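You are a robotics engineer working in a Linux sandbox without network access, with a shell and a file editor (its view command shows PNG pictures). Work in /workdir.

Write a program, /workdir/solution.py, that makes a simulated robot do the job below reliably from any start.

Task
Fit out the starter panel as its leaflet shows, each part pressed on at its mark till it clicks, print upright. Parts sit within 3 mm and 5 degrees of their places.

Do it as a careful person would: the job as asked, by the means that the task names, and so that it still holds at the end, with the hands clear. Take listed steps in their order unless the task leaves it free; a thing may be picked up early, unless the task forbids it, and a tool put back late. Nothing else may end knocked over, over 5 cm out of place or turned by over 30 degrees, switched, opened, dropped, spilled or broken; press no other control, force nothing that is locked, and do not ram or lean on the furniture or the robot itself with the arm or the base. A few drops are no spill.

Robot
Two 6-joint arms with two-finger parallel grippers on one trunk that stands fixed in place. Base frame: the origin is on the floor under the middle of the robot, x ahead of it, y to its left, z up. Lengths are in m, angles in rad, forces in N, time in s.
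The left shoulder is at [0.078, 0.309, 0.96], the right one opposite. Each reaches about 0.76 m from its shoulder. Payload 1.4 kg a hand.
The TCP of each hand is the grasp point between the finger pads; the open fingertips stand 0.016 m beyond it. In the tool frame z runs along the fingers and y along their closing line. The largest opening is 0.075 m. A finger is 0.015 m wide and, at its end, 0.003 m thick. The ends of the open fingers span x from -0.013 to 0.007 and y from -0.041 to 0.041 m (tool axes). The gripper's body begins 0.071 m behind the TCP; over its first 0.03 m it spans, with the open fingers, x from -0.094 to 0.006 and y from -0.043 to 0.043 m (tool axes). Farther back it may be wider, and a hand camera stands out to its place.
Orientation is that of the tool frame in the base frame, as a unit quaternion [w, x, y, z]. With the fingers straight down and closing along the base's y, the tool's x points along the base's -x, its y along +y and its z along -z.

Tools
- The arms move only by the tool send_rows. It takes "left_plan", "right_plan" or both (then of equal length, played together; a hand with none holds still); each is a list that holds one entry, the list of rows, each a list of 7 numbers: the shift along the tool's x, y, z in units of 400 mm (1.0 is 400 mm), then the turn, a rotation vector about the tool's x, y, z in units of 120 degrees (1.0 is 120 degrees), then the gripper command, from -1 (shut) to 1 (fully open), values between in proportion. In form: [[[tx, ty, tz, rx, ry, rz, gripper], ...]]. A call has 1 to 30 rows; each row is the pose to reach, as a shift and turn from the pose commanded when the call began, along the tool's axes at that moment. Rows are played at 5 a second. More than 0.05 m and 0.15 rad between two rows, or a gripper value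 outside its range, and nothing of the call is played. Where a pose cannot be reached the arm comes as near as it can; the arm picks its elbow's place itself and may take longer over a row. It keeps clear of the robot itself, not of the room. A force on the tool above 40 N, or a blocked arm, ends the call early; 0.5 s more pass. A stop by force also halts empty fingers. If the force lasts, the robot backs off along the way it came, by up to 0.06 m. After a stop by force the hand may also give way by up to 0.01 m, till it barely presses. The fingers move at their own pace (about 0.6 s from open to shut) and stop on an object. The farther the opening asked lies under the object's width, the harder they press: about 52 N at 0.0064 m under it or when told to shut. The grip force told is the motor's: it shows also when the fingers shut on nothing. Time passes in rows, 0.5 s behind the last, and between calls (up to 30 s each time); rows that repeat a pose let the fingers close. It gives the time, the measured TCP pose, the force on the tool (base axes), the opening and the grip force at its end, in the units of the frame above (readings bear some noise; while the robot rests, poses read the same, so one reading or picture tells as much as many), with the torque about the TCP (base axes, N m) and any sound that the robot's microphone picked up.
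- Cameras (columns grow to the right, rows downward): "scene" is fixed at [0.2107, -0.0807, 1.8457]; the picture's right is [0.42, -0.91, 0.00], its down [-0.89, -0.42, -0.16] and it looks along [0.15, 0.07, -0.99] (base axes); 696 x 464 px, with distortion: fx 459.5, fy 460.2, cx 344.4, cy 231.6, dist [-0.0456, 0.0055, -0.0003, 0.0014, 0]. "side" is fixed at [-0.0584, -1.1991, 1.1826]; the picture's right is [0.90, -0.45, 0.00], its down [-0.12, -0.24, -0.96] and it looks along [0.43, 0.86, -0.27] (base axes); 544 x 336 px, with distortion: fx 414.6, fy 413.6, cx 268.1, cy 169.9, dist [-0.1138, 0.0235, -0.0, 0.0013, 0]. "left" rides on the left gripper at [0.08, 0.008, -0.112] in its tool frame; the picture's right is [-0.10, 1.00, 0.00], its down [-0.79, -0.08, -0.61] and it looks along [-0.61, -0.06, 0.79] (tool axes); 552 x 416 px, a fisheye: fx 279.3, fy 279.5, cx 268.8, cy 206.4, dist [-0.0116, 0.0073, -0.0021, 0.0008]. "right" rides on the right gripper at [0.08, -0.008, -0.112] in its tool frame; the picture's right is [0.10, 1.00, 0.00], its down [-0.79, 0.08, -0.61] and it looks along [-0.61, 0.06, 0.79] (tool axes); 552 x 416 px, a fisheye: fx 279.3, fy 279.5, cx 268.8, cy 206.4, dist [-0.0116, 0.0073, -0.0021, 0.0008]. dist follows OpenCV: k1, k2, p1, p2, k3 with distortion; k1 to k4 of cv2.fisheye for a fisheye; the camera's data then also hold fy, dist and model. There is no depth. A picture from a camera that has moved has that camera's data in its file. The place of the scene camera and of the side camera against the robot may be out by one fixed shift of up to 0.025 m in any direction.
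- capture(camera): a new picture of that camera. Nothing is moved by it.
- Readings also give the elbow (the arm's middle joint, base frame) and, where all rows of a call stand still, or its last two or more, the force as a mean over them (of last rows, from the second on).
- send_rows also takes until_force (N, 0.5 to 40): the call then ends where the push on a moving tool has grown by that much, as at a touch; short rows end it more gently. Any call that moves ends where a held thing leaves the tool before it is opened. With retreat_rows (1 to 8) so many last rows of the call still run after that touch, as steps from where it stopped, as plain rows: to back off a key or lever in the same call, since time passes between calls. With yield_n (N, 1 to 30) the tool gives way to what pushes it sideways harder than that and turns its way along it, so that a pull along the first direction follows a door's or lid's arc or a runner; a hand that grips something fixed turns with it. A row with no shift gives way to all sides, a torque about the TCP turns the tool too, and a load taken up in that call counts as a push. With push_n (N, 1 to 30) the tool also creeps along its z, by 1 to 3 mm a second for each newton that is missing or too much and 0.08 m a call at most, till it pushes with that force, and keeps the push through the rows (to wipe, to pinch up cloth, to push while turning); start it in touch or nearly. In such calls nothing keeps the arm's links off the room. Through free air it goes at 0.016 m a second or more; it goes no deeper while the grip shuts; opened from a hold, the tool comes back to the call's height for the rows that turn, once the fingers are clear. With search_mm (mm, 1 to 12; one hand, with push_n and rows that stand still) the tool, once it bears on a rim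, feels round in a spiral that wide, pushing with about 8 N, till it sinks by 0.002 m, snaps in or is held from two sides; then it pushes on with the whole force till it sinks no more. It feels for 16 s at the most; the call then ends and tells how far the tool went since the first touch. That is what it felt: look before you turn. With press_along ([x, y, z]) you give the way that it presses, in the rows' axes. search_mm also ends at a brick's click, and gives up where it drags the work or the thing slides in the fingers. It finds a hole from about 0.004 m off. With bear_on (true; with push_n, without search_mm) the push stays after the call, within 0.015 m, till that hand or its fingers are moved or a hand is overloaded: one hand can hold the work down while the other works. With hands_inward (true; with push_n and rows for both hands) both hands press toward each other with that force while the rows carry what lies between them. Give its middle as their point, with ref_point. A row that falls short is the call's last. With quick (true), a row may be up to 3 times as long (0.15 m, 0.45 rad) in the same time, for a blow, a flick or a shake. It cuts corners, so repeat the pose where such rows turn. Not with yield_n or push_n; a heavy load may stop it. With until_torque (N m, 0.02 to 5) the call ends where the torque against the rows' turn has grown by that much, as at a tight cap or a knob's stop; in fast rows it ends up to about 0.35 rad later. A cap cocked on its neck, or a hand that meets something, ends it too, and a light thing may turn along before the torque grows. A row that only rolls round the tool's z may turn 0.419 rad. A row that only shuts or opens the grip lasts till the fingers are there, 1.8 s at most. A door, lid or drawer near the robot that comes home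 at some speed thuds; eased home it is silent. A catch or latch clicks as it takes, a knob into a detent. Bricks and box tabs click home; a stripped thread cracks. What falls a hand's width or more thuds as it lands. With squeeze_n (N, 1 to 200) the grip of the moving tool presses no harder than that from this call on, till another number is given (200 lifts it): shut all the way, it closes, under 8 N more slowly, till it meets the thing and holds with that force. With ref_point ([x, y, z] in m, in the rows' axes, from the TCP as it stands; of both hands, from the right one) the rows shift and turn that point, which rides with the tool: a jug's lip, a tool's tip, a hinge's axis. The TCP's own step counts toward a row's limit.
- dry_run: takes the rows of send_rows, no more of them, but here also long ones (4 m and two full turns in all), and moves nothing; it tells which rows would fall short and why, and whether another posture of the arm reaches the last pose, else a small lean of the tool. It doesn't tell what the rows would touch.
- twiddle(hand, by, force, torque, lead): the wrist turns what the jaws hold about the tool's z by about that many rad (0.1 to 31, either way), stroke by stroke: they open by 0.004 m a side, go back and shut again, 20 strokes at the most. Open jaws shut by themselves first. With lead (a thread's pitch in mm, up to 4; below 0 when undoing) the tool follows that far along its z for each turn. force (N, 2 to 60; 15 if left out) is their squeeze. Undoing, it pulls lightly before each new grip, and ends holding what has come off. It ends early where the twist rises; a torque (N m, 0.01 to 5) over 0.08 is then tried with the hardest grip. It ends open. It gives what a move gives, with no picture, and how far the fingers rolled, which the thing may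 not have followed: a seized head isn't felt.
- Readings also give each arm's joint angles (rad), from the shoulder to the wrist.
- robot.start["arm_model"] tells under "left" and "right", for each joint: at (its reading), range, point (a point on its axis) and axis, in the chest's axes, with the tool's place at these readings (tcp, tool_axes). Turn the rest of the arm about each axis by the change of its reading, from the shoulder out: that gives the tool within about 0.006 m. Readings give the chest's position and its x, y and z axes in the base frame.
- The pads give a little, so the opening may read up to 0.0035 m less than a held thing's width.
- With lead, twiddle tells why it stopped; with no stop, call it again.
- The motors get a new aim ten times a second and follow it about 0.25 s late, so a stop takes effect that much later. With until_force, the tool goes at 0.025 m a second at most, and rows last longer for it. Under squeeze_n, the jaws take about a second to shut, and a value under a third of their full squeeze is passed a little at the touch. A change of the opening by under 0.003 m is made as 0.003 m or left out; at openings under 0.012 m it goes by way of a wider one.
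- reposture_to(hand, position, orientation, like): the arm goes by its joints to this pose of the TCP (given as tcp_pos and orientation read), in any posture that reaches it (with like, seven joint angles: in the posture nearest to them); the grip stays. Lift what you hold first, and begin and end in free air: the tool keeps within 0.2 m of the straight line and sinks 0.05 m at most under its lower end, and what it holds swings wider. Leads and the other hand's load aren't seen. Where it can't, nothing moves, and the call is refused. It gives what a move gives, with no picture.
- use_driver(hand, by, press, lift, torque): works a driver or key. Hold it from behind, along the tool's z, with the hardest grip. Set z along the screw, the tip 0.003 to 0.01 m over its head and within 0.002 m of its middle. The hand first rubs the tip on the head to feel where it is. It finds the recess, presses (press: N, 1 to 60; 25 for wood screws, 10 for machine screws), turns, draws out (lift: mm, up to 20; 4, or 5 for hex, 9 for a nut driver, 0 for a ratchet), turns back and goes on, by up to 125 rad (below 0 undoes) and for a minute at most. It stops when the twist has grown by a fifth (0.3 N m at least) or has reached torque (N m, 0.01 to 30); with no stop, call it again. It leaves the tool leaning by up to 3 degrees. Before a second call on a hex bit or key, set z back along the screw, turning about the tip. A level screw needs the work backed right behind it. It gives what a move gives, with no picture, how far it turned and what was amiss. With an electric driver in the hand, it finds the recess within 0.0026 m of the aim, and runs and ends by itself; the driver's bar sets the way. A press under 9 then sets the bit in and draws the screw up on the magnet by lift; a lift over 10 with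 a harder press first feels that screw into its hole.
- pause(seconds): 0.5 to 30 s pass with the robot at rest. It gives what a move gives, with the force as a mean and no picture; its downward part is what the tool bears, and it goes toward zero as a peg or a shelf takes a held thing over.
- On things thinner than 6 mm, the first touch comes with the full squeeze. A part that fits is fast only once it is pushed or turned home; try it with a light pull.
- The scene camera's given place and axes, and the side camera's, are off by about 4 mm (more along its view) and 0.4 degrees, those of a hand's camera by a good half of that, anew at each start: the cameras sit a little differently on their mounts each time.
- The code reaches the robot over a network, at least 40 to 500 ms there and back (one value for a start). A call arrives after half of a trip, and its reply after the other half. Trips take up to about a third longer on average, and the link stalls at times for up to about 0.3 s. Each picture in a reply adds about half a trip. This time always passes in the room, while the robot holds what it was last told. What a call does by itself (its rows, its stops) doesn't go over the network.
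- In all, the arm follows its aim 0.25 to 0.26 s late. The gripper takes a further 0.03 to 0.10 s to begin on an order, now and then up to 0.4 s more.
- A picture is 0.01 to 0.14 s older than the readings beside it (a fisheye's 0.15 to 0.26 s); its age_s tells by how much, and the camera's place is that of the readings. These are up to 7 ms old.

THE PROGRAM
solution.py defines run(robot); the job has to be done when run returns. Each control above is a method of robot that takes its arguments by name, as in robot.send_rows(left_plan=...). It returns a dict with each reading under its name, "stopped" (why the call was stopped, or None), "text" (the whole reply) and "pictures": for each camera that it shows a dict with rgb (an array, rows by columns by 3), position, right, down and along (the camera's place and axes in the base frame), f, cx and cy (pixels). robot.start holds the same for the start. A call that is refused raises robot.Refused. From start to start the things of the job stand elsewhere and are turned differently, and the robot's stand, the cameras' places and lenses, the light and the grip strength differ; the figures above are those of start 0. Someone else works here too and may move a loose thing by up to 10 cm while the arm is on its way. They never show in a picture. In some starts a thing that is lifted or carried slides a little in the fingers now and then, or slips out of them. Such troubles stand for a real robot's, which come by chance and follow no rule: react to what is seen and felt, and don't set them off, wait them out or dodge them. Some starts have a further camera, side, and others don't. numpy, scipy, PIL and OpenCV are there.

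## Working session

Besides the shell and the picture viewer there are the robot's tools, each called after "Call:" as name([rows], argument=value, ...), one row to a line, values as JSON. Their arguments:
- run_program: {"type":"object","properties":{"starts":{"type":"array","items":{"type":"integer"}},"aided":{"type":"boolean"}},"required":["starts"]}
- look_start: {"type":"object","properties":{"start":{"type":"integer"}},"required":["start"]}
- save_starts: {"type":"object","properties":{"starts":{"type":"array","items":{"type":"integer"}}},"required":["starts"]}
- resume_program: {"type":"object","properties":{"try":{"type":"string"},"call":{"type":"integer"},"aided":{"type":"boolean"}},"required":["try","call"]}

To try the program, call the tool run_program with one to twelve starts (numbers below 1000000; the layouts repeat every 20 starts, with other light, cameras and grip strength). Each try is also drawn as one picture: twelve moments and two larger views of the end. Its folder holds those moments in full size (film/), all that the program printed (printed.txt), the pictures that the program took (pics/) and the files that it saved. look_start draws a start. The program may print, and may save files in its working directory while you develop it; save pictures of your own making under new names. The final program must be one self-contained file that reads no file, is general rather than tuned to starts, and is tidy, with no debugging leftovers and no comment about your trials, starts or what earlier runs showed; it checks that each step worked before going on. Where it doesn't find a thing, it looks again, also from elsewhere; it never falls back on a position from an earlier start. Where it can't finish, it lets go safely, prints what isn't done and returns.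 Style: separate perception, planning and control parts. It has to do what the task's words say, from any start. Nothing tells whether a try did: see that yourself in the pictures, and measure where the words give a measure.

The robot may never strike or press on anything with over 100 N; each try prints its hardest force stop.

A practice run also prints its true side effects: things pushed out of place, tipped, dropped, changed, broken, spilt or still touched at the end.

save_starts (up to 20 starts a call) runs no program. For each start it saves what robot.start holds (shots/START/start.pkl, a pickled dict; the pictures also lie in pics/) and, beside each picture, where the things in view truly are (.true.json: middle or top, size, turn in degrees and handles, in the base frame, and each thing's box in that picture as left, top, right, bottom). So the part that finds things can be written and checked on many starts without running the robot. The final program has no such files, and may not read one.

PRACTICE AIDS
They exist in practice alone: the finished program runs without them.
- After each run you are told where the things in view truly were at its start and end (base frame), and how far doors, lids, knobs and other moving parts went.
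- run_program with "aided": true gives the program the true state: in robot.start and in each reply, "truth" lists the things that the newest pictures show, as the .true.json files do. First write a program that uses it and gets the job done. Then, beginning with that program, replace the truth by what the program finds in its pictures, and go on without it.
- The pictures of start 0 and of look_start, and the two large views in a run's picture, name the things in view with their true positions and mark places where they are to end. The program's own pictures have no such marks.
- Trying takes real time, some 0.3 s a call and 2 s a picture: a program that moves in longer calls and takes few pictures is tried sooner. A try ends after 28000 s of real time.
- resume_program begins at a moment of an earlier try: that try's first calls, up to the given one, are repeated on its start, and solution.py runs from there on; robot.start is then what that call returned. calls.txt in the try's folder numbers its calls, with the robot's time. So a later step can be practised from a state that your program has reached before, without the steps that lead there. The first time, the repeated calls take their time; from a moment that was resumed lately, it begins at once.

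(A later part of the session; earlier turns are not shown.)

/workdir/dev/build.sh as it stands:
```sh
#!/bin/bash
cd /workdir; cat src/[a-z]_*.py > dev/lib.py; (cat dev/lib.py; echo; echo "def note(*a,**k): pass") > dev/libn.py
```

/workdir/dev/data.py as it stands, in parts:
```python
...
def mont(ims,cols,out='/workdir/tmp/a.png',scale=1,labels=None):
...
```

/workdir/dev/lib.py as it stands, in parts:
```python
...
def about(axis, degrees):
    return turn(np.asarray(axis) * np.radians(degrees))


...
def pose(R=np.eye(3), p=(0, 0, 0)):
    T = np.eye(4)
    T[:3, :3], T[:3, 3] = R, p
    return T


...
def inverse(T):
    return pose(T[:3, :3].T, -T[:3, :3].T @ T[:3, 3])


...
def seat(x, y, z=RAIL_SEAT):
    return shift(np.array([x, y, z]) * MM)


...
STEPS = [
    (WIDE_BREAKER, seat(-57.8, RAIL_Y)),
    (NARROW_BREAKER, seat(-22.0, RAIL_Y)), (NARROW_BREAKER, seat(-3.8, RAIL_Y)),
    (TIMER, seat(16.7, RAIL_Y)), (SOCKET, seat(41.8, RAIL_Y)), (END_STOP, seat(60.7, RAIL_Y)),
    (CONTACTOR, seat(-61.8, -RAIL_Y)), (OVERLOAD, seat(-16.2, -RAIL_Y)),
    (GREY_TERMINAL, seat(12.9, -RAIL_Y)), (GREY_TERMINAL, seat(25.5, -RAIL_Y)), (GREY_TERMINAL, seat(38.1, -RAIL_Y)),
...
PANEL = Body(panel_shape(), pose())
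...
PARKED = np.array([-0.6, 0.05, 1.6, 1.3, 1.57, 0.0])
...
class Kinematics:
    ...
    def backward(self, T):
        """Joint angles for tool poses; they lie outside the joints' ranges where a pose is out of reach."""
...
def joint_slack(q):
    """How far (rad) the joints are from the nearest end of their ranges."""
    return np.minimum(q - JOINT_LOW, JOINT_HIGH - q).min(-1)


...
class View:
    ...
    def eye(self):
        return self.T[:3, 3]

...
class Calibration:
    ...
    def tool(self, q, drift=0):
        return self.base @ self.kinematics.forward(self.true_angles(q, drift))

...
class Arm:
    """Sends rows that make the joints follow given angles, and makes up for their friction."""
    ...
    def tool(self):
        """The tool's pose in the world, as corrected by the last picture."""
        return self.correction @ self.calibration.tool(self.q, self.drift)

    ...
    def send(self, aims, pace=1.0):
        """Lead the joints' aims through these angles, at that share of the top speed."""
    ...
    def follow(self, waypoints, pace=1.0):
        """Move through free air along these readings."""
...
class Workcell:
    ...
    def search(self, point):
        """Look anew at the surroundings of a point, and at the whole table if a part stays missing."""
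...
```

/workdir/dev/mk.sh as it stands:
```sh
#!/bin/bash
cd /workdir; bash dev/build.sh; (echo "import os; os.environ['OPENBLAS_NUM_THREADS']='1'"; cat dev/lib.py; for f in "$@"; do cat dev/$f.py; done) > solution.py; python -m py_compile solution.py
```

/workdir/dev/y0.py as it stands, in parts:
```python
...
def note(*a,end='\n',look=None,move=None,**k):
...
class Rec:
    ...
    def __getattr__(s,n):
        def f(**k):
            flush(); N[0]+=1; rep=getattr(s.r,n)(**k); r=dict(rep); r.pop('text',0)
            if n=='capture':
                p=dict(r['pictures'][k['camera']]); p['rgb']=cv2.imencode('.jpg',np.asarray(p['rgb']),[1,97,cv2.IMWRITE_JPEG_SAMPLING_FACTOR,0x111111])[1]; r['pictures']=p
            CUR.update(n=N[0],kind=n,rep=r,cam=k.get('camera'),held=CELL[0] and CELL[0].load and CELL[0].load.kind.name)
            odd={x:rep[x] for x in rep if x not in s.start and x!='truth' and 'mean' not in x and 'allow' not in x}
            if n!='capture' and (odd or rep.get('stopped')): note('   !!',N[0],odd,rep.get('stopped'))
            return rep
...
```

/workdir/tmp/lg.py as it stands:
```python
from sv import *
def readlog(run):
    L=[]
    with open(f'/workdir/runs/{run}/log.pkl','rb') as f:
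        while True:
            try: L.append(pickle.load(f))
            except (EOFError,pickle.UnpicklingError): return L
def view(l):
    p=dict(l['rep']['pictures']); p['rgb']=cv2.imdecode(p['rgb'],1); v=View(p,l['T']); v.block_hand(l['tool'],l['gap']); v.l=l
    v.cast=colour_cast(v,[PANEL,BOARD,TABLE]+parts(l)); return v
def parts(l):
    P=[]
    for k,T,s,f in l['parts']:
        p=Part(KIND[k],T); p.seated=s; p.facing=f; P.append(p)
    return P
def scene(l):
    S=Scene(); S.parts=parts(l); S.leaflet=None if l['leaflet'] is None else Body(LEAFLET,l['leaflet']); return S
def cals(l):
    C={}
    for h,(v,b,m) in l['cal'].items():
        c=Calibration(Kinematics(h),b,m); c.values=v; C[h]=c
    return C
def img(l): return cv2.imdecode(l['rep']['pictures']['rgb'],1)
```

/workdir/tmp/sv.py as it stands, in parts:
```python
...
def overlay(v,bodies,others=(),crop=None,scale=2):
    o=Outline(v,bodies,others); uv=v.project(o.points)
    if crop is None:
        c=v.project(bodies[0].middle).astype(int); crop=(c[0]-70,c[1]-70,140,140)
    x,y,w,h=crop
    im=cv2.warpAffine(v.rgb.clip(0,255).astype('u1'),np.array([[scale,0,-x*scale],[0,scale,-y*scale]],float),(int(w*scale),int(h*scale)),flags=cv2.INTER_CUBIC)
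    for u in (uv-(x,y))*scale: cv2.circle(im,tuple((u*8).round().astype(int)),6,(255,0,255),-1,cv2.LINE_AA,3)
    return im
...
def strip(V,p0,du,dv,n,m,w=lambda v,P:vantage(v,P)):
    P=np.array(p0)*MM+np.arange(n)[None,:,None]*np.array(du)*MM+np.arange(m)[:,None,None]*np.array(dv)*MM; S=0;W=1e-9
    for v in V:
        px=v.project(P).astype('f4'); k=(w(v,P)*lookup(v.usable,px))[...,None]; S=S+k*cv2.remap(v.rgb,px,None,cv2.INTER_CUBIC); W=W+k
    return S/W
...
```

```bash
cd /workdir && cat > tmp/ins.py <<'E'
import sys,re,numpy as np
def nums(s): return [float(x) for x in re.findall(r'-?\d+\.?\d*',s)]
def br(l): return [nums(x) for x in re.findall(r'\[([^\]]*)\]',l)]
for f in sys.argv[2:]:
    print(f); o=''; cnt={}
    for l in open(f):
        m=re.search(r'#\s?(\d+)',l)
        if m: n=m.group(1)
        if l.startswith('STEP'): name=' '.join(l.split()[1:4]); st=l; cnt[l.split()[1]]=cnt.get(l.split()[1],0)
        if l.startswith('   then True'):
            s=st.split()[1]; cnt[s]+=1; show=cnt[s]<=int(sys.argv[1])
            if show: print('\n',n,name[:18],'z',br(l)[-1],'pad',br(st)[3],end=' ')
        if not l.startswith('   touch') and 'pressed' not in l and 'F 12' not in l and 'SETBACK' not in l: continue
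        if 'show' not in dir() or not show: continue
        if l.startswith('   touch'): print('| T %.1f %.1f %.1f'%tuple(br(l)[0][:3]),end=' ')
        if 'pressed' in l: v=br(l)[0]; print('P %.1f %.1f %.1f r%.0f'%(*v[:3],np.linalg.norm(v[3:])),'CLICK' if l.split()[1]!='0' else '',end=' ')
        if 'SETBACK' in l: print('SB',l[14:60].strip(),end=''); show=False
    print()
E
python tmp/ins.py 1 runs/010_*/out.txt | cut -c1-250
```

```text
runs/010_start20/out.txt

 174 0 wide breaker z [-0.7, -0.0, -0.7] pad [17.0, 0.0, 56.6] | T -0.0 0.2 6.5 P 0.9 0.3 0.3 r8 CLICK 
 221 1 narrow breaker z [0.8, 0.0, -0.6] pad [0.0, 0.0, 56.6] | T 0.9 0.9 9.0 P 0.7 0.4 0.1 r6 CLICK 
 314 2 narrow breaker z [-0.6, 0.0, -0.8] pad [0.0, 0.0, 56.6] | T 2.4 -0.3 -0.7 P 2.7 -0.2 -0.5 r15  | T 0.6 9.1 6.9 P 1.2 8.3 6.8 r33  | T 6.9 -0.4 -0.2 P 6.3 -0.5 -0.3 r11  SB narrow breaker didn't click
 551 3 timer right z [-0.6, -0.0, -0.8] pad [0.0, 0.0, 56.6] | T 4.8 -0.3 -0.2 P 4.8 -0.2 -0.3 r10  | T 1.7 4.1 6.3 P 2.3 3.7 6.5 r17  | T -1.6 -0.1 6.3 P -1.2 0.0 -0.3 r15 CLICK SB right arm fell short: stopped in row 5 (right
 744 4 relay socket z [-0.1, -0.0, -1.0] pad [0.0, 0.0, 13.2] | T 2.1 2.6 5.7 P 2.6 2.4 5.0 r25  | T 3.0 2.9 5.0 P 3.2 2.7 5.1 r12  | T 2.0 3.1 6.0 P 1.6 2.0 3.0 r9  SB relay socket didn't click
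 925 5 end stop z [-0.1, 0.0, -1.0] pad [0.0, 0.0, 22.9] | T 1.6 0.1 5.4 P 2.4 -1.3 4.5 r26  | T 2.4 -6.2 2.9 P 3.9 -6.5 -2.9 r41 CLICK SB left arm fell short: stopped in row 7 (left ha
 1038 6 contactor left z [0.0, -0.0, -1.0] pad [0.0, 0.0, 63.9] | T 0.7 0.5 5.5 P 0.5 0.5 -0.4 r4 CLICK SB fingers didn't shut on the overload relay as t
 1404 9 grey terminal z [-0.7, -0.0, -0.7] pad [-3.5, 0.0, 26.5] | T 3.7 0.4 -3.3 P 3.5 0.4 -3.8 r6  | T 3.8 5.9 3.3 P 4.0 7.0 1.4 r17  | T -1.4 1.3 1.3 P 0.7 0.4 -5.1 r2  SB grey terminal didn't click
 1602 10 grey terminal z [-0.6, 0.0, -0.8] pad [-3.5, 0.0, 26.5] | T 0.3 0.3 2.6 P 4.8 0.3 -4.2 r23  | T 2.6 2.9 3.4 P 2.8 2.5 3.2 r20  | T 0.1 3.2 2.7 P 0.4 2.9 2.9 r22  SB grey terminal didn't click
 2114 11 blue terminal z [-0.7, 0.0, -0.7] pad [-3.5, 0.0, 26.5] | T 0.1 0.0 3.7 P 3.3 0.1 -2.0 r22  | T 0.8 4.3 4.1 P 1.2 4.0 4.1 r13  | T 0.1 -0.3 2.8 P 2.9 -0.5 -2.9 r36  SB blue terminal didn't click
 2484 12 green terminal z [-0.7, 0.0, -0.7] pad [-3.5, 0.0, 26.5] | T 4.9 -0.6 -3.9 P 5.0 -0.7 -3.5 r42  | T 1.3 2.4 2.7 P 1.5 2.0 2.5 r9  | T 0.1 -1.3 0.5 P 2.6 -1.3 -3.9 r36  SB green terminal didn't click
 2780 13 end stop z [-0.7, -0.0, -0.7] pad [-4.8, 0.0, 22.9] SB right arm fell short: stopped in row 5 (right
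 3028 14 contact block z [-0.1, 0.0, -1.0] pad [0.0, 0.0, 11.9] | T 1.6 2.3 3.5 P 1.6 2.2 3.5 r2  | T 2.9 -0.9 3.3 P 2.9 -0.9 3.4 r9  | T -0.2 0.3 3.7 P -0.8 0.6 -1.5 r11 CLICK SB orange relay isn't where it was
 3267 15 orange relay z [-0.2, -0.0, -1.0] pad [0.0, 0.0, 25.4] | T 0.5 -0.7 5.7 P 0.7 -0.1 6.3 r12  | T 0.9 0.0 6.6 P 0.6 0.2 7.0 r14  | T -0.1 -0.6 7.0 P -0.1 -0.6 7.1 r21  SB orange relay didn't click
 3801 16 duct cover z [-0.4, 0.0, -0.9] pad [0.0, 0.0, 9.2] | T 2.8 -0.3 1.7 P 2.4 -0.5 -0.6 r15  | T 0.6 -0.6 0.7 P 12.9 -0.3 0.2 r3  | T -0.8 3.3 8.6 P -0.8 3.3 8.5 r10  SB duct cover didn't click
runs/010_start22/out.txt

 135 0 wide breaker z [-0.9, 0.0, -0.5] pad [0.0, 0.0, 56.6] | T -0.6 2.6 7.2 P -0.4 2.6 6.8 r12  | T -0.5 1.7 7.4 P 2.3 -0.2 -0.1 r26  | T -7.4 5.6 30.6 P -7.2 5.7 30.4 r87 CLICK SB right arm fell short: stopped in row 2 (right
 274 1 narrow breaker z [0.0, 0.2, -1.0] pad [0.0, 0.0, 36.5] | T 19.6 29.2 52.8 SB left arm fell short: stopped in row 6 (left ha
 789 2 narrow breaker z [-0.0, 0.0, -1.0] pad [0.0, 0.0, 56.6] | T 3.2 0.5 52.7 SB right arm fell short: stopped in row 3 (right
 1121 3 timer left z [0.4, 0.0, -0.9] pad [0.0, 0.0, 56.6] | T 29.3 13.8 58.1 SB left arm fell short: stopped in row 3 (left ha
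 2146 4 relay socket z [0.5, -0.0, -0.9] pad [0.0, 0.0, 13.2] | T 6.3 2.0 4.6 P 6.9 3.8 3.7 r22  | T 3.3 3.9 4.4 P 3.7 6.1 4.3 r26  | T 2.2 5.3 6.5 P -2.5 6.8 -0.5 r27  SB relay socket didn't click
 2456 5 end stop z [0.0, 0.7, -0.7] pad [0.0, 0.0, 19.4] SB right arm fell short: stopped in row 2 (right
 2879 6 contactor right z [-0.0, -0.0, -1.0] pad [0.0, 0.0, 63.9] | T 1.1 -0.0 5.7 P 1.3 -0.1 0.3 r8 CLICK 
 2919 7 overload relay z [0.0, 0.0, -1.0] pad [0.0, 0.0, 58.9] | T 0.8 0.0 7.0 P 1.1 0.0 5.1 r4  | T 1.0 0.0 6.6 P 1.2 0.0 4.9 r4  | T 0.4 0.1 7.1 P 0.6 0.0 4.8 r4  SB overload relay didn't click
 4791 11 blue terminal z [0.0, 0.0, -1.0] pad [0.0, 0.0, 26.5] | T 0.1 0.7 6.3 P 0.0 0.6 -0.1 r6 CLICK 
 4845 12 green terminal z [-0.0, -0.0, -1.0] pad [0.0, 0.0, 21.2] | T 5.1 -4.3 -4.1 P 6.3 -7.7 -2.6 r44  | T 4.2 -3.9 4.1 P 7.0 -5.9 -0.4 r54  | T 3.5 -2.3 1.9 P 14.0 -16.2 -7.1 r45  SB green terminal didn't click
 5384 13 end stop z [-0.3, 0.0, -1.0] pad [-4.8, 0.0, 22.9] | T -0.1 -0.4 5.6 P 0.5 -0.3 1.1 r35 CLICK 
 5417 14 contact block z [0.0, 0.0, -1.0] pad [0.0, 0.0, 11.9] | T -0.0 0.4 2.0 P -0.3 -0.0 -1.4 r5 CLICK 
 5481 15 orange relay z [0.0, 0.0, -1.0] pad [0.0, 0.0, 19.4] | T 1.0 0.5 -4.2 P 5.7 -1.9 -22.0 r61  | T 1.8 0.9 1.8 P 8.8 -9.1 -20.5 r34  | T -2.4 1.7 2.1 P 2.7 -5.4 -12.2 r27  SB orange relay didn't click
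 6777 16 duct cover z [0.1, -0.0, -1.0] pad [0.0, 0.0, 9.2] | T -0.7 -0.4 4.0 P 0.6 0.1 0.4 r11 CLICK 
runs/010_start37/out.txt
SB wide breaker isn't where it was
 285 0 wide breaker z [-0.8, 0.0, -0.6] pad [17.0, 0.0, 56.6] | T -11.0 1.4 30.0 SB right arm fell short: stopped in row 4 (right
 374 1 narrow breaker z [-0.0, 0.0, -1.0] pad [0.0, 0.0, 26.2] | T 1.5 -1.8 6.0 P 1.4 -1.7 6.0 r7  | T 4.2 0.8 -0.8 P 4.1 0.9 -0.8 r7  | T -0.0 0.8 4.8 P -0.0 0.9 -0.6 r15 CLICK 
 466 2 narrow breaker z [0.0, -0.0, -1.0] pad [0.0, 0.0, 56.6] | T -1.7 0.5 6.6 P -4.5 0.3 0.3 r60 CLICK SB timer isn't where it was
 730 3 timer left z [0.0, 0.0, -1.0] pad [0.0, 0.0, 56.6] | T -0.1 5.7 6.3 P -0.3 5.6 6.2 r15  | T -1.5 -0.1 -0.1 P -1.5 -0.1 0.1 r39 CLICK SB left arm fell short: stopped in row 6 (left ha
 846 4 relay socket z [0.1, 0.0, -1.0] pad [0.0, 0.0, 13.2] | T -0.9 0.8 1.9 P -1.3 0.3 -0.8 r8 CLICK SB end stop isn't where it was
 1072 6 contactor left z [0.0, -0.0, -1.0] pad [0.0, 0.0, 63.9] | T -0.3 0.5 6.4 P -0.6 0.5 -0.2 r6 CLICK SB overload relay isn't where it was
 1124 7 overload relay z [-0.3, 0.0, -1.0] pad [0.0, 0.0, 58.9] | T 46.3 -18.5 11.8 P 44.8 -23.2 11.5 r152  | T 36.6 -32.9 12.6 P 34.4 -36.0 12.0 r144  | T 24.2 -23.1 10.1 P 24.0 -22.6 9.0 r110  SB overload relay didn't click
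 3133 11 blue terminal z [0.0, 0.0, -1.0] pad [0.0, 0.0, 21.2] | T -0.1 1.2 -0.4 P -0.2 2.1 -1.8 r24  | T -1.9 1.6 2.3 P -0.4 2.8 -1.3 r33  | T -2.3 3.5 5.1 P -2.9 3.5 -2.4 r25  SB blue terminal didn't click
 3623 14 contact block z [0.0, 0.3, -1.0] pad [0.0, 0.0, 11.9] | T -0.0 -3.4 -0.3 P 1.5 -3.6 -1.1 r12  | T 6.1 -0.7 -2.7 P 9.6 -0.8 -2.9 r17  | T -0.9 -4.4 -2.7 P 8.6 -10.8 -29.4 r64  SB contact block didn't click
 4469 16 duct cover z [-0.0, -0.0, -1.0] pad [0.0, 0.0, 9.2] | T -0.0 4.4 9.8 P -0.0 4.3 9.6 r10  | T 0.7 -0.5 0.8 P -0.6 -0.5 -0.4 r38  | T -3.0 0.0 4.8 P -5.0 -0.5 -0.0 r35  SB duct cover didn't click
runs/010_start4/out.txt

 84 0 wide breaker z [-0.0, 0.0, -1.0] pad [0.0, 0.0, 56.6] | T 0.8 -0.1 5.5 P 0.2 0.1 -0.7 r7 CLICK 
 127 1 narrow breaker z [0.1, -0.0, -1.0] pad [0.0, 0.0, 56.6] | T 3.9 2.6 6.8 P 3.8 2.6 6.8 r16  | T 2.0 -0.8 4.6 P 1.3 -0.9 -1.0 r15 CLICK 
 219 2 narrow breaker z [0.1, -0.0, -1.0] pad [0.0, 0.0, 56.6] | T 1.7 -1.3 4.8 P 1.9 -1.9 -2.7 r22 CLICK 
 327 3 timer right z [-0.1, -0.0, -1.0] pad [0.0, 0.0, 56.6] | T 2.0 0.5 7.8 P 5.2 -0.3 0.3 r8  | T 3.9 0.5 5.2 P 4.8 -0.2 0.1 r3  | T 1.0 -0.3 8.3 P 3.7 -0.3 -0.2 r15  SB timer didn't click
 1177 4 relay socket z [0.3, -0.0, -1.0] pad [0.0, 0.0, 13.2] | T -0.1 -0.5 -0.1 P -3.3 -0.1 -0.5 r14 CLICK SB rt near the end stop isn't where it was
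 1327 5 end stop z [-0.1, -0.0, -1.0] pad [-4.8, 0.0, 22.9] | T 13.9 0.6 6.4 SB right arm fell short: stopped in row 2 (right
 1527 6 contactor left z [0.0, -0.0, -1.0] pad [0.0, 0.0, 63.9] | T -0.5 -1.3 6.6 P -0.5 -1.2 6.6 r6  | T 1.1 0.6 5.8 P 0.9 0.5 0.0 r5 CLICK SB rt near the overload relay isn't where it was
 1733 8 grey terminal z [-0.0, 0.3, -1.0] pad [0.0, 0.0, 26.5] | T 0.3 0.7 5.8 P 0.1 0.9 -0.3 r22 CLICK SB rt near the grey terminal isn't where it was
 1818 9 grey terminal z [0.0, 0.0, -1.0] pad [0.0, 0.0, 21.2] | T -3.0 -6.6 -3.4 P -2.3 -8.3 -3.3 r24  | T 20.2 -1.9 -0.3 P 20.3 -2.8 -0.2 r21  | T 7.0 -0.5 -7.9 P -1.0 -2.6 -7.7 r82  SB grey terminal didn't click
 2202 10 grey terminal z [0.0, 0.0, -1.0] pad [0.0, 0.0, 21.2] | T 2.0 -0.3 0.5 P 1.8 -0.9 -2.5 r12  | T 1.3 -0.6 2.6 P 2.6 -0.6 -1.9 r4  | T 0.7 0.5 3.9 P -0.1 -0.6 0.9 r12  SB grey terminal didn't click
 2561 11 blue terminal z [-0.0, -0.0, -1.0] pad [0.0, 0.0, 21.2] | T 1.1 -0.6 7.7 P 3.8 -2.0 -0.5 r31  | T -1.6 1.6 8.8 P 0.2 2.9 3.7 r3  | T 0.7 0.5 2.7 P 0.8 0.2 1.7 r15  SB blue terminal didn't click
 3099 14 contact block z [-0.1, 0.0, -1.0] pad [0.0, 0.0, 11.9] | T -1.9 1.0 4.3 P -2.0 0.9 4.3 r9  | T -1.1 -0.9 4.4 P -1.0 -0.9 4.4 r6  | T -1.0 -0.6 4.2 P -1.0 -0.7 4.3 r5  SB contact block didn't click
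 3384 15 orange relay z [-0.1, -0.0, -1.0] pad [0.0, 0.0, 25.4] | T 1.4 0.5 2.4 P 1.5 0.3 2.2 r8  | T 2.5 0.2 4.5 P 2.9 -1.0 1.9 r8  | T 1.6 -0.1 2.1 P 1.6 -0.1 2.0 r7  SB orange relay didn't click
 4462 16 duct cover z [0.0, 0.0, -1.0] pad [0.0, 0.0, 9.2] | T -0.1 -0.7 -1.0 P -0.3 -0.8 -2.7 r25  | T 5.1 3.3 9.1 P 5.4 2.7 7.0 r31  | T -0.7 -0.5 2.2 P -1.1 -0.9 -1.6 r19  SB duct cover didn't click
```

```bash
cd /workdir && cat > tmp/tr.py <<'E'
from lg import *
np.set_printoptions(precision=1,formatter={'float':lambda x:'%5.1f'%x})
def trace(L,a,b,seat):
    last=None
    for l in L[:b]:
        if 'T' in l: last=l
        if l['n']<a or last is None or last['load'] is None: continue
        h=last['cam']; c=cals(last)[h]; T=last['parts'][last['load']][1]
        if 'T' in l: print(l['n'],'   seen',(T[:3,3]-seat[:3,3])*1000); continue
        r=l['rep']; q=np.delete(r[h+'_joint angles'],2)
        T=last['tool']@inverse(c.tool(last['q']))@c.tool(q)@inverse(last['tool'])@T
        print(l['n'],'f' if 'follow' in l else 'n' if 'nudge' in l else ' ',' read',(T[:3,3]-seat[:3,3])*1000,'F',np.array(r[h+'_wrist_force']),'dq',((q-last['q'])*1000).round().astype(int),r.get('heard',''),(r['stopped'] or '')[:50])
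if __name__=='__main__':
    L=readlog(sys.argv[1])
    for s in sys.argv[2:]:
        a,b,k=map(int,s.split(',')); trace(L,a,b,STEPS[k][1]); print()
E
grep -n -A14 "^STEP 7" runs/010_start22/out.txt | grep -E "#29[2-6]|touch|pressed" | cut -c1-120 | head; python tmp/tr.py 010_start22 2936,2958,7;  python tmp/tr.py 010_start20 190,203,0 2135,2165,11
```

```text
2936    read [  4.5   0.8   6.9] F [  0.8   0.4   3.1] dq [  5   4   9 -12  11   4]  
2937    read [  3.7   1.0   6.7] F [ -1.8  -2.2   3.8] dq [  5   4   9 -14   9   2]  
2938    seen [  3.5   0.5   6.5]
2939    read [  3.1  -0.1   4.1] F [  0.4   0.4   8.7] dq [ 0  3  5 -9 -3  0]  
2940    read [  3.2  -0.2   3.4] F [  0.4  -0.4  13.1] dq [  0   5   5 -10  -3   2]  
2941    read [  3.8  -0.3   2.6] F [  1.6   1.8  17.1] dq [ -2   7   5 -10  -5   0]  
2942    read [  3.4  -1.0   2.2] F [  1.0   0.7  20.6] dq [  0   7   7 -12  -5   2]  
2943    read [  3.6  -1.2   1.8] F [  1.8  -0.1  23.7] dq [  0   8   7 -12  -5   2]  
2944    read [  3.6  -2.7   0.4] F [ -0.8  -2.0  28.1] dq [  2  10  10 -14  -7   2]  
2945    read [  3.6   1.3   5.3] F [  0.1  -1.6   2.5] dq [-2  1  3 -7  0  2]  
2946    seen [  3.0   1.3   5.3]
2947 f  read [  4.7   0.4   5.9] F [ -1.3  -1.2  -6.7] dq [-1 -1  0  7  0 -2]  
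2948 n  read [  4.7   0.5   6.0] F [  1.6   1.0  -5.1] dq [ 0 -1  0  7  2 -2]  
2949 n  read [  4.7   0.4   6.0] F [  5.1   4.1  -6.9] dq [ 0 -1  0  7  2  0]  
2950 n  read [  4.4   0.7   6.6] F [  5.9   6.1  -9.0] dq [ 0 -3  0  7  2  0]  
2951 n  read [  4.6   0.6   6.9] F [  4.5   4.3 -10.3] dq [ 0 -3 -1  9  2  0]  
2952 n  read [  4.6   0.6   6.9] F [  5.6   6.4 -12.2] dq [ 0 -3 -1  9  2  0]  
2953 n  read [  3.0   3.0  31.4] F [  0.5   0.2  -3.6] dq [ -1 -70  -1  44   5   0]  
2954    seen [  3.1   2.8  31.7]
2955 f  read [  3.0   2.3  18.8] F [ -3.5  -4.5  -0.5] dq [  0  35   0 -21  -3  -4]  
2956 n  read [  3.0   1.9  12.1] F [ -2.6  -4.0  -0.2] dq [  1  53   0 -32  -3  -4]  
2957 n  read [  3.2   0.5  10.3] F [ -3.6  -4.7  -0.4] dq [  1  58   0 -32  -7  -4]  

190 n  read [ -0.4  -2.5   9.1] F [  6.2   1.2  -3.2] dq [  7  26 -40  25  -3   4]  
191 n  read [ -1.1   0.1  11.8] F [ -9.8  -1.3  -3.1] dq [  7  25 -47  23  -3   0]  
192    seen [ -1.1   0.2  11.4]
193    read [ -2.3  -0.4   5.7] F [ -3.6  -2.6   1.3] dq [  2   7  12 -23  -2   9]  
194    read [ -0.6   0.1   5.0] F [ -0.8  -0.4   1.9] dq [  0   7  12 -21   2   7]  
195    seen [ -0.2   0.1   4.7]
196    read [  1.6  -1.2  -1.5] F [ -6.4  -2.2   8.1] dq [ 2  8 -3  5 15  0]  
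197    read [  1.3  -3.3  -3.2] F [ -5.8  -0.3  11.6] dq [ 4 10 -3 10 17 -2]  
198    read [  2.6  -3.5  -7.0] F [ -4.6  -0.5  15.7] dq [ 4 17 -7 12 24 -2]  
199    read [  5.3  -4.5 -11.5] F [  1.7   1.3  18.1] dq [ 2 22 -5 14 31 -2] snap 
200    read [  0.8   0.9  -0.2] F [  5.0  -0.1   0.0] dq [ 2  7 -3 -4 14  0]  
201    seen [  0.8   0.9  -0.2]
202    read [ -6.7   3.0  10.8] F [  0.5   0.1  -1.0] dq [  0   0 -13  -7 -41   0]  

2135    seen [  2.8  -0.5  -2.9]
2136 f  read [  2.4   1.9   8.1] F [  4.6  -0.3  -3.8] dq [ -3 -31   8   7 -10   0]  
2137 n  read [  0.8   0.4   9.7] F [ -0.1   0.4  -1.9] dq [ -2 -31   8  11 -21  -4]  
2138 n  read [  1.2  -1.1   9.2] F [ -1.5   0.3  -1.1] dq [ -2 -31   8  19 -19  -4]  
2139    seen [  0.8  -1.2  10.0]
2140 n  read [  0.5   1.3   9.7] F [  1.2  -0.2  -1.1] dq [  0   2   0 -14   0   7]  
2141 n  read [  1.2  -1.6   9.9] F [ -0.1   1.2  -3.2] dq [-1  0  0  4  0  4]  
2142 n  read [  0.5   0.9  10.3] F [  1.6  -0.5  -1.0] dq [  0   0   0 -10   0   4]  
2143 n  read [  0.5   1.3  10.4] F [  0.6   0.4  -1.2] dq [  0   0   0 -12   0   4]  
2144 n  read [ -0.1  -0.1  10.2] F [  1.6  -0.9  -2.2] dq [ 2  0  0 -7  0  4]  
2145 n  read [  1.9  -0.9  10.0] F [ -0.2   0.2  -1.0] dq [-3  0  0  2  0  2]  
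2146    seen [  1.6  -1.0  10.0]
2147 n  read [  0.6  -1.9  10.0] F [  0.1  -0.8   0.5] dq [3 0 0 2 0 2]  
2148 n  read [  1.5  -0.4  10.1] F [ -1.5   0.7  -1.2] dq [ 0  0  0 -3  0  0]  
2149 n  read [  0.8  -0.8  10.1] F [ -1.6   0.2  -0.8] dq [ 2  0  0 -3  0  2]  
2150 n  read [  1.2  -0.3   9.8] F [  1.2   0.3  -4.1] dq [ 3 -2  0 -3  7  2]  
2151    seen [  1.5  -0.0   9.9]
2152    read [ -0.0   3.6   5.1] F [ -5.1  -0.1   4.0] dq [  2  21  -8 -28  -3   0]  
2153    read [  1.6   3.4   3.2] F [  0.4  -0.5   4.2] dq [  0  23  -8 -26   4   0]  
2154    seen [  1.7   3.5   3.4]
2155    read [  2.1   1.9   1.1] F [  1.2  -0.8  10.5] dq [2 3 0 5 7 7]  
2156    read [  2.6   1.1   0.5] F [  0.8   0.2  13.4] dq [ 2  3  0 10 10 12]  
2157    read [  2.9   0.5  -0.6] F [  1.9   0.5  15.9] dq [ 2  5  0 12 12 16]  
2158    read [  2.8  -1.5  -2.3] F [  1.1  -1.2  21.4] dq [ 4  7  3 13 15 23]  
2159    read [  3.2  -2.7  -3.5] F [  1.5   0.3  23.9] dq [ 4 10  1 20 17 24]  
2160    read [  4.7  -4.4  -7.3] F [  2.5   0.2  26.4] dq [ 2 19  1 22 21 30]  
2161    read [  1.0   3.6   4.8] F [  1.1   0.3   0.6] dq [ 0  0 -4  8 -6 12]  
2162    seen [  0.5   3.3   3.4]
2163 f  read [ -1.5   0.6   9.9] F [  5.0  -0.8  -5.1] dq [  6 -25  14   5  -1  -9]  
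2164 n  read [ -0.8   0.6   9.2] F [  0.3   0.1  -0.2] dq [  4 -23  14   5  -1  -9]  
```

```bash
cd /workdir && cat > tmp/sh.py <<'E'
from lg import *
# usage: run n[,n...] : pictures with overlay of load (or all parts)
def pic(l,ov=True,crop=None,scale=1):
    v=view(l); P=parts(l); B=[P[l['load']]] if l['load'] is not None else P
    if crop is None: crop=(0,0,552,416)
    if ov and B: return overlay(v,B,[PANEL]+[p for p in P if p not in B],crop,scale)
    x,y,w,h=crop; return cv2.resize(img(l)[y:y+h,x:x+w],None,fx=scale,fy=scale,interpolation=cv2.INTER_CUBIC)
if __name__=='__main__':
    ims=[];lab=[]; crop=None; scale=1; cols=3
    for a in sys.argv[1:]:
        if a=='z': crop=(156,110,240,240); scale=1.6; cols=4; continue
        if 'start' in a: L=readlog(a); continue
        for n in a.split(','):
            ov=not n.endswith('r'); n=int(n.strip('r'))
            while 'T' not in L[n]: n+=1
            ims.append(pic(L[n],ov,crop,scale)); lab.append(n)
    mont(ims,min(cols,len(ims)),labels=lab)
E
python tmp/sh.py 010_start22 2921r,2938r 010_start4 3120r,3410r 010_start20 3295r,3830r; python - <<'E'
import sys; sys.path.append('/workdir/tmp')
from lg import *
L=readlog('010_start22'); print([t for t in L[2938]['rep']['truth'] if t['name'] in('overload relay','rail contactor')])
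E
```

```text
[{'name': 'rail contactor', 'centre': [0.324, 0.004, 0.777], 'size': [0.045, 0.076, 0.079], 'yaw': -90.0, 'tilt': 1, 'foot_top_z': [0.737, 0.817]}, {'name': 'overload relay', 'centre': [0.324, -0.041, 0.78], 'size': [0.045, 0.072, 0.073], 'yaw': -90.0, 'tilt': 1, 'foot_top_z': [0.743, 0.817]}]
```

View /workdir/tmp/a.png

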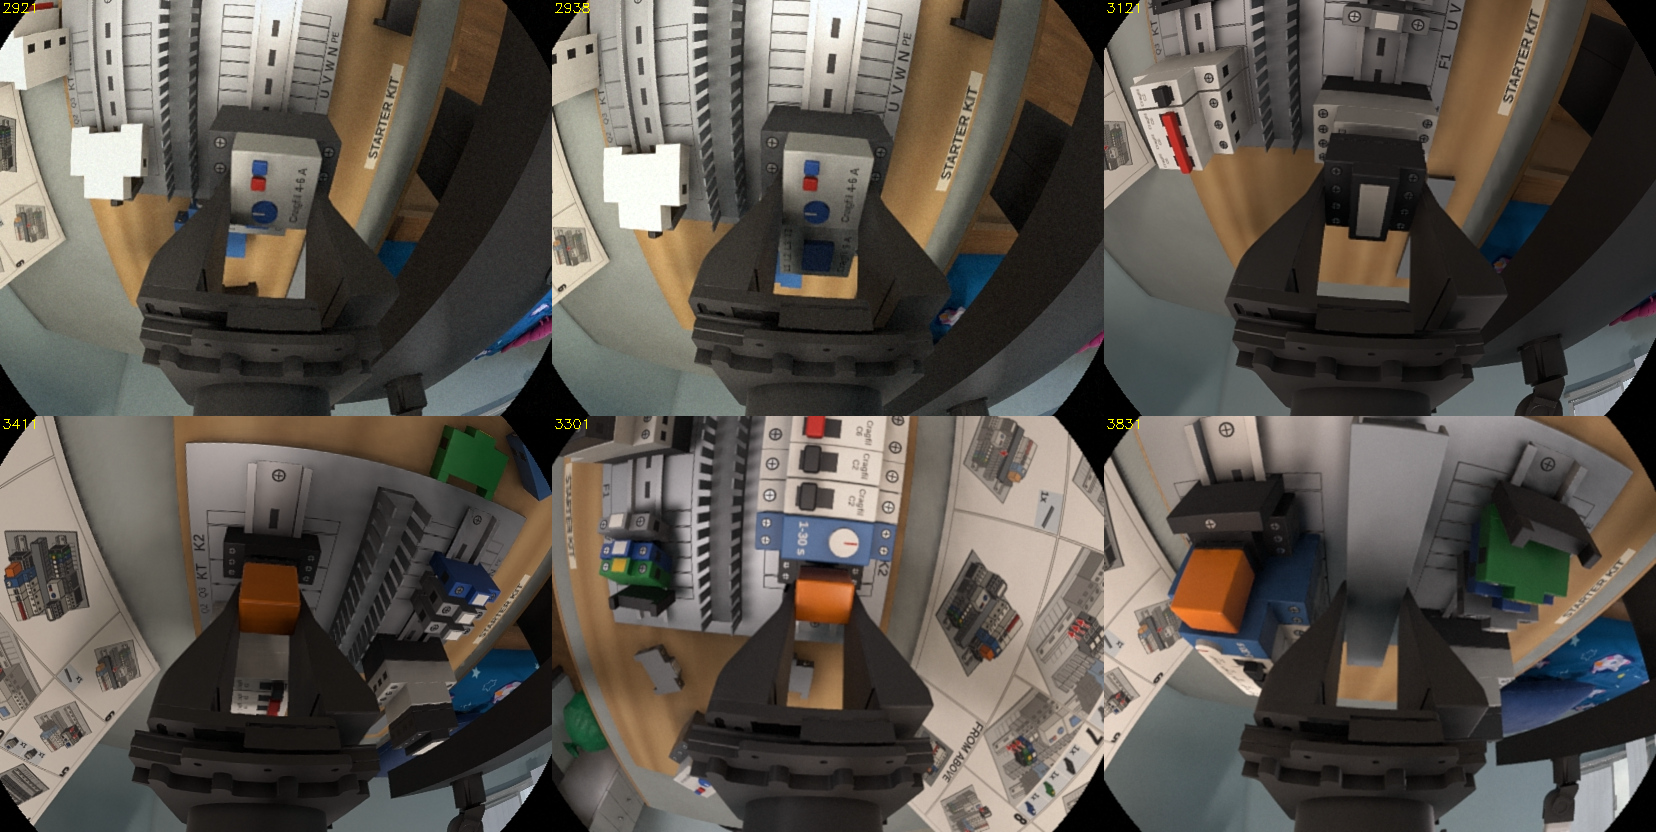

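```bash
cd /workdir && python - <<'E'
import sys; sys.path.append('/workdir/tmp')
from lg import *
L=readlog('010_start22'); print([(l['n'],l['rep']['right_finger_gap']) for l in L[2928:2958] if l['kind']!='capture'])
E
grep -h '!!' runs/010_*/out.txt | sed 's/.*!! [0-9]* //; s/[0-9.]\+/N/g; s/left\|right/H/g' | sort | uniq -c | sort -rn | cut -c1-330; grep -c "resume refused" runs/010_*/out.txt; grep -B3 -A22 -m1 "^   then True" runs/010_start22/out.txt | cut -c1-170 | tail -4;  grep -n -m1 -B42 -A6 "SETBACK" runs/010_start22/out.txt | cut -c1-200
```

```text
[(2928, 0.0416), (2929, 0.0416), (2930, 0.0416), (2931, 0.0416), (2933, 0.0416), (2934, 0.0416), (2936, 0.0416), (2937, 0.0416), (2939, 0.0416), (2940, 0.0416), (2941, 0.0416), (2942, 0.0416), (2943, 0.0416), (2944, 0.0416), (2945, 0.0416), (2947, 0.0416), (2948, 0.0416), (2949, 0.0416), (2950, 0.0416), (2951, 0.0416), (2952, 0.0416), (2953, 0.0416), (2955, 0.0416), (2956, 0.0416), (2957, 0.0416)]
  13982 {'stops so far': 'N, the hardest at N N'} None
     71 {'stops so far': 'N, the hardest at N N', 'stopped in row N (H hand)': 'the force on the tool passed its limit at N N (the readings are from after the stop); the commanded pose is now the measured one'} stopped in row N (H hand): the force on the tool passed its limit at N N (the readings are from after the stop); the co
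     27 {'heard': 'snap', 'stops so far': 'N, the hardest at N N'} None
     11 {'heard': 'snap'} None
      6 {'heard': 'pop', 'stops so far': 'N, the hardest at N N'} None
      4 {'stops so far': 'N, the hardest at N N', 'stopped in row N (H hand)': 'the held thing H the tool; the commanded pose is now the measured one'} stopped in row N (H hand): the held thing H the tool; the commanded pose is now the measured one
      3 {'stopped in row N (H hand)': 'the held thing H the tool; the commanded pose is now the measured one'} stopped in row N (H hand): the held thing H the tool; the commanded pose is now the measured one
      2 {'stops so far': 'N, the hardest at N N', 'stopped in row N (H hand)': 'the arm was blocked; the commanded pose is now the measured one'} stopped in row N (H hand): the arm was blocked; the commanded pose is now the measured one
      1 {'heard': 'pop'} None
      1 {'H hand out of reach, approached as far as the arm can': 'row N (row N: joint N at its end (N is at the shoulder); short by N m and N rad)', 'stops so far': 'N, the hardest at N N'} None
      1 {'H hand out of reach, approached as far as the arm can': "row N (row N: the arm can't take that pose from this posture; short by N m and N rad)"} None
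runs/010_start20/out.txt:0
runs/010_start22/out.txt:0
runs/010_start37/out.txt:0
runs/010_start4/out.txt:0
   pressed 0 [  2.3  -0.2  -0.1  10.7 -23.2   5.8]
   !! 196 {'heard': 'snap'} None
6.9 6.6 6.0 6.3 5.5 7.0     #203 m0.82 e3.4      load ['0.73'] [  1.7   0.6   1.6   0.4 -24.    7.1]
   at [  0.6  -0.    2.2  -0.6  -0.3 -12.2]
17-    #118 m0.63 e1.7      load ['0.89'] [ 0.7  0.3  1.8 -5.1 -4.4 -0.7]
18-2.1 1.1     #121 m0.63 e1.5      load ['0.90'] [ 1.1  0.9 -0.4 -1.8  3.5  3.8]
19-   at [ -0.9  -1.2   6.4 -11.8  -1.6  -8.2]
20-    #126 m0.62 e0.9      confirm wide breaker 0.73 moved 3.1 1.8
21-STEP 0 wide breaker right press cost 9.8 at [269.2  91.5  18.9] up [ 1. -0.  0.] z [-0.5 -0.1 -0.9] pad [ 0.   0.  56.6] y [ 0. -1. -0.] # 126 cpu 34
22-    #128 m0.96 e1.4      confirm wide breaker 0.77 moved 0.7 0.9
23-3.5 1.1     #131 m0.96 e0.5      confirm wide breaker 0.76 moved 0.3 0.6
24-1.0    gap 44.7 of 44.6
25-    #135 m0.95 e0.6      load ['0.89'] [-1.1 -0.2  0.  -0.7  0.3  0.3]
26-   then True 8.0 [-57.8  72.    0.4] z [-0.9  0.  -0.5]
27-    #139 m0.75 e2.0      load ['0.78'] [ 1.  -1.1 -0.   0.5 16.  -2.5]
28-8.5 5.9 1.6 1.8 2.3 2.9     #147 m0.79 e2.8      load ['0.78'] [ 2.6 -0.3 -0.   2.5  6.6  4.7]
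29-   at [ 4.7 -0.  13.9 -2.4 -6.6 -2.3]
30-3.0 0.4     #150 m0.79 e3.0      load ['0.78'] [ 3.  -0.1  0.2  0.   4.7  1.2]
31-   at [ 0.1  0.1  8.6  1.2 -6.7 -1.7]
32-    #153 m0.81 e1.5      load ['0.78'] [-0.8 -1.  -0.3 -2.3  3.  -7.9]
33-   touch [-0.6  2.6  7.2 12.1 -5.   4.1]
34-F 12.0 F 16.0 F 20.0 F 24.0 F 28.0 F 32.0     #161 m0.82 e0.7      load ['0.78'] [-0.  -0.5 -0.3  1.6 -3.8  0.6]
35-   pressed 0 [-0.4  2.6  6.8 -1.6 -9.8 -6.7]
36-2.1 1.8 1.1 1.7 1.1 2.3     #169 m0.81 e1.8      load ['0.78'] [ 1.8 -0.4  0.1 -0.7 -3.1 -0.5]
37-   at [ 2.2 -1.2  7.  -1.4 -8.4  5.1]
38-4.1 3.9 3.9 4.4 1.2 5.9     #177 m0.81 e1.1      load ['0.80'] [ 1.  -0.3 -0.4  1.5  0.8 -0.4]
39-   at [  2.1  -0.3   9.8  -5.8 -11.5  -6.5]
40-5.0 5.3 2.6 2.2 1.2 0.6     #184 m0.81 e1.3      load ['0.78'] [ 0.9 -0.7 -0.5  0.2  0.1 -1.3]
41-   at [ 1.3 -0.  10.2  0.  -6.9  0.4]
42-    #187 m0.83 e1.6      load ['0.75'] [-1.  -1.  -0.4  0.6  4.5 -7.5]
43-   touch [-0.5  1.7  7.4 15.6 -1.   7.8]
44-F 12.0 F 16.0 F 20.0 F 24.0 F 28.0 F 32.0     #195 m0.83 e0.4      load ['0.72'] [-0.5  0.1 -0.  -3.8 -1.2 -8.4]
45-   pressed 0 [  2.3  -0.2  -0.1  10.7 -23.2   5.8]
46-   !! 196 {'heard': 'snap'} None
47-6.9 6.6 6.0 6.3 5.5 7.0     #203 m0.82 e3.4      load ['0.73'] [  1.7   0.6   1.6   0.4 -24.    7.1]
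48-   at [  0.6  -0.    2.2  -0.6  -0.3 -12.2]
49-7.2 7.8 8.7 8.6 8.6 8.7    !! 210 {'heard': 'pop'} None
50-    #211 m0.79 e3.1      load ['0.76'] [-1.7  0.5  2.2 -0.9  3.5 -1.4]
51-   at [  0.9   0.2   9.1  -1.9  -9.5 -21.3]
52-23.3 22.8 22.0 21.7 21.7 20.9     #219 m0.74 e4.4      load ['0.75'] [-4.  -0.9  0.1 -2.7 30.1 -6.3]
53-   at [-6.2  5.4 31.8  7.  33.6 23.3]
54-    #222 m0.78 e6.6      load ['0.26', '0.75'] [ -5.6  -2.6  -2.3  -3.9 -18.8  -8.6]
55-   touch [-7.4  5.6 30.6  3.6 90.5 27. ]
56-    #224 m0.77 e5.4      load ['0.73'] [-4.2 -2.4 -2.  -2.9 -9.1 -5.9]
57-   pressed 1 [-7.2  5.7 30.4  6.1 82.5 27.4]
58-   !! 225 {'stops so far': '1, the hardest at 40 N', 'stopped in row 2 (right hand)': 'the force on the tool passed its limit at 40 N (the readings are from after the stop); the commanded pose is n
59:  SETBACK the right arm fell short: stopped in row 2 (right hand): the force on the tool passed its limit at 40 N (the readings are from after the stop); the commanded pose is now the measured one
60-   !! 226 {'stops so far': '1, the hardest at 40 N'} None
61-   !! 227 {'stops so far': '1, the hardest at 40 N'} None
62-    #228 m0.48 e0.5      load ['0.14', '0.20', '0.20'] [  4.3  -0.2   0.9  -0.6 -90.6   4.7]
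63-   !! 229 {'stops so far': '1, the hardest at 40 N'} None
64-   !! 230 {'stops so far': '1, the hardest at 40 N'} None
65-   !! 231 {'stops so far': '1, the hardest at 40 N'} None
```

```bash
cd /workdir && cat > dev/y1.py <<'E'
def _run(robot):
    a=Arm(robot,'right'); K=a.kinematics; R=[]
    q0=K.backward(pose(about(Z,90)@about(X,180),[.42,-.05,.86])); 
    if joint_slack(q0)<.1: q0=K.backward(pose(about(Z,-90)@about(X,180),[.42,-.05,.86]))
    note(q0); a.follow([PARKED]); a.follow([q0]); d=np.array([1,1,-1,1,1,1.])
    def rec(tag,aims,pace=1):
        q=a.q; p=a.aim; a.send(aims,pace); R.append((tag,p,a.aim,q,a.q,a.told))
    s=1
    for size,rows in((.5,1),(1,1),(2,1),(4,1),(8,1),(2,3),(16,1)):
        rec('pre',[q0-s*d*.08,q0-s*d*.03,q0-s*d*.03],.5)
        for i in range(16 if size<16 else 8): rec((size,rows),[a.aim+s*d*size*.001]*rows)
        for i in range(4): rec((0,size),[a.aim])
        s=-s
    for j in(3,4,0):
        rec('pre',[q0-.08*np.eye(6)[j],q0,q0],.5); rec('pre',[np.where(np.arange(6)==j,a.aim,a.q)])
        for i in range(14): rec(('j',j),[a.aim+.003*np.eye(6)[j]])
    pickle.dump(R,open('r.pkl','wb'))
E
sed -i "s/and 'allow' not in x}/and 'allow' not in x and 'stop' not in x}/" dev/y0.py; bash dev/mk.sh y0 y1
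```

```text
(no output)
```

Call:
run_program(starts=[4,22], aided=true)

```text
start 4: the program ran to its end; ended at 26 s after 25 calls; force stops 0; side effects: none; picture: runs/011_start4/film.png
truly, at the start (base frame, m): wide breaker middle [0.458, 0.19, 0.766], turned -90.0 degrees; narrow breaker middle [0.458, 0.325, 0.766], turned -90.0 degrees; narrow breaker middle [0.338, 0.325, 0.766], turned -90.0 degrees; blue timer middle [0.436, 0.4, 0.736], turned 90.0 degrees; relay socket middle [0.323, 0.408, 0.733], turned -83.0 degrees; end stop middle [0.253, -0.22, 0.734], turned -81.0 degrees; rail contactor middle [0.338, 0.185, 0.768], turned -90.0 degrees; overload relay middle [0.473, -0.18, 0.765], turned -90.0 degrees; grey terminal middle [0.383, -0.165, 0.75], turned -90.0 degrees; grey terminal middle [0.383, -0.265, 0.75], turned -90.0 degrees; grey terminal middle [0.231, -0.172, 0.735], turned 147.0 degrees; blue terminal middle [0.286, -0.375, 0.734], turned -90.0 degrees; green terminal middle [0.319, -0.159, 0.735], turned -66.0 degrees; end stop middle [0.243, -0.269, 0.734], turned -117.0 degrees; orange relay middle [0.485, -0.407, 0.73], turned -62.0 degrees; black contact block middle [0.473, -0.258, 0.745], turned -90.0 degrees
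truly, at the end (base frame, m): wide breaker middle [0.458, 0.19, 0.766], turned -90.0 degrees; narrow breaker middle [0.458, 0.325, 0.766], turned -90.0 degrees; narrow breaker middle [0.338, 0.325, 0.766], turned -90.0 degrees; blue timer middle [0.436, 0.4, 0.736], turned 90.0 degrees; relay socket middle [0.323, 0.408, 0.733], turned -83.0 degrees; end stop middle [0.253, -0.22, 0.734], turned -81.0 degrees; rail contactor middle [0.338, 0.185, 0.768], turned -90.0 degrees; overload relay middle [0.473, -0.18, 0.765], turned -90.0 degrees; grey terminal middle [0.383, -0.165, 0.75], turned -90.0 degrees; grey terminal middle [0.383, -0.265, 0.75], turned -90.0 degrees; grey terminal middle [0.231, -0.172, 0.735], turned 147.0 degrees; blue terminal middle [0.286, -0.375, 0.734], turned -90.0 degrees; green terminal middle [0.319, -0.159, 0.735], turned -66.0 degrees; end stop middle [0.243, -0.269, 0.734], turned -117.0 degrees; orange relay middle [0.485, -0.407, 0.73], turned -62.0 degrees; black contact block middle [0.473, -0.258, 0.745], turned -90.0 degrees

start 22: the program ran to its end; ended at 8 s after 3 calls; force stops 0; side effects: none; picture: runs/011_start22/film.png
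truly, at the start (base frame, m): wide breaker middle [0.552, 0.113, 0.752], turned 0.0 degrees; narrow breaker middle [0.458, 0.275, 0.766], turned -90.0 degrees; narrow breaker middle [0.338, 0.275, 0.766], turned -90.0 degrees; blue timer middle [0.458, 0.218, 0.764], turned -90.0 degrees; relay socket middle [0.338, 0.212, 0.744], turned -90.0 degrees; end stop middle [0.243, -0.357, 0.734], turned 106.0 degrees; rail contactor middle [0.338, 0.135, 0.768], turned -90.0 degrees; overload relay middle [0.473, -0.23, 0.765], turned -90.0 degrees; grey terminal middle [0.383, -0.215, 0.75], turned -90.0 degrees; grey terminal middle [0.383, -0.315, 0.75], turned -90.0 degrees; grey terminal middle [0.298, -0.215, 0.75], turned -90.0 degrees; blue terminal middle [0.383, -0.365, 0.75], turned -90.0 degrees; green terminal middle [0.26, -0.267, 0.735], turned -65.0 degrees; end stop middle [0.222, -0.158, 0.734], turned 176.0 degrees; orange relay middle [0.469, -0.422, 0.739], turned -93.0 degrees; black contact block middle [0.392, -0.455, 0.736], turned -77.0 degrees
truly, at the end (base frame, m): wide breaker middle [0.552, 0.113, 0.752], turned 0.0 degrees; narrow breaker middle [0.458, 0.275, 0.766], turned -90.0 degrees; narrow breaker middle [0.338, 0.275, 0.766], turned -90.0 degrees; blue timer middle [0.458, 0.218, 0.764], turned -90.0 degrees; relay socket middle [0.338, 0.212, 0.744], turned -90.0 degrees; end stop middle [0.243, -0.357, 0.734], turned 106.0 degrees; rail contactor middle [0.338, 0.135, 0.768], turned -90.0 degrees; overload relay middle [0.473, -0.23, 0.765], turned -90.0 degrees; grey terminal middle [0.383, -0.215, 0.75], turned -90.0 degrees; grey terminal middle [0.383, -0.315, 0.75], turned -90.0 degrees; grey terminal middle [0.298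, -0.215, 0.75], turned -90.0 degrees; blue terminal middle [0.383, -0.365, 0.75], turned -90.0 degrees; green terminal middle [0.26, -0.267, 0.735], turned -65.0 degrees; end stop middle [0.222, -0.158, 0.734], turned 176.0 degrees; orange relay middle [0.469, -0.422, 0.739], turned -93.0 degrees; black contact block middle [0.392, -0.455, 0.736], turned -77.0 degrees
```

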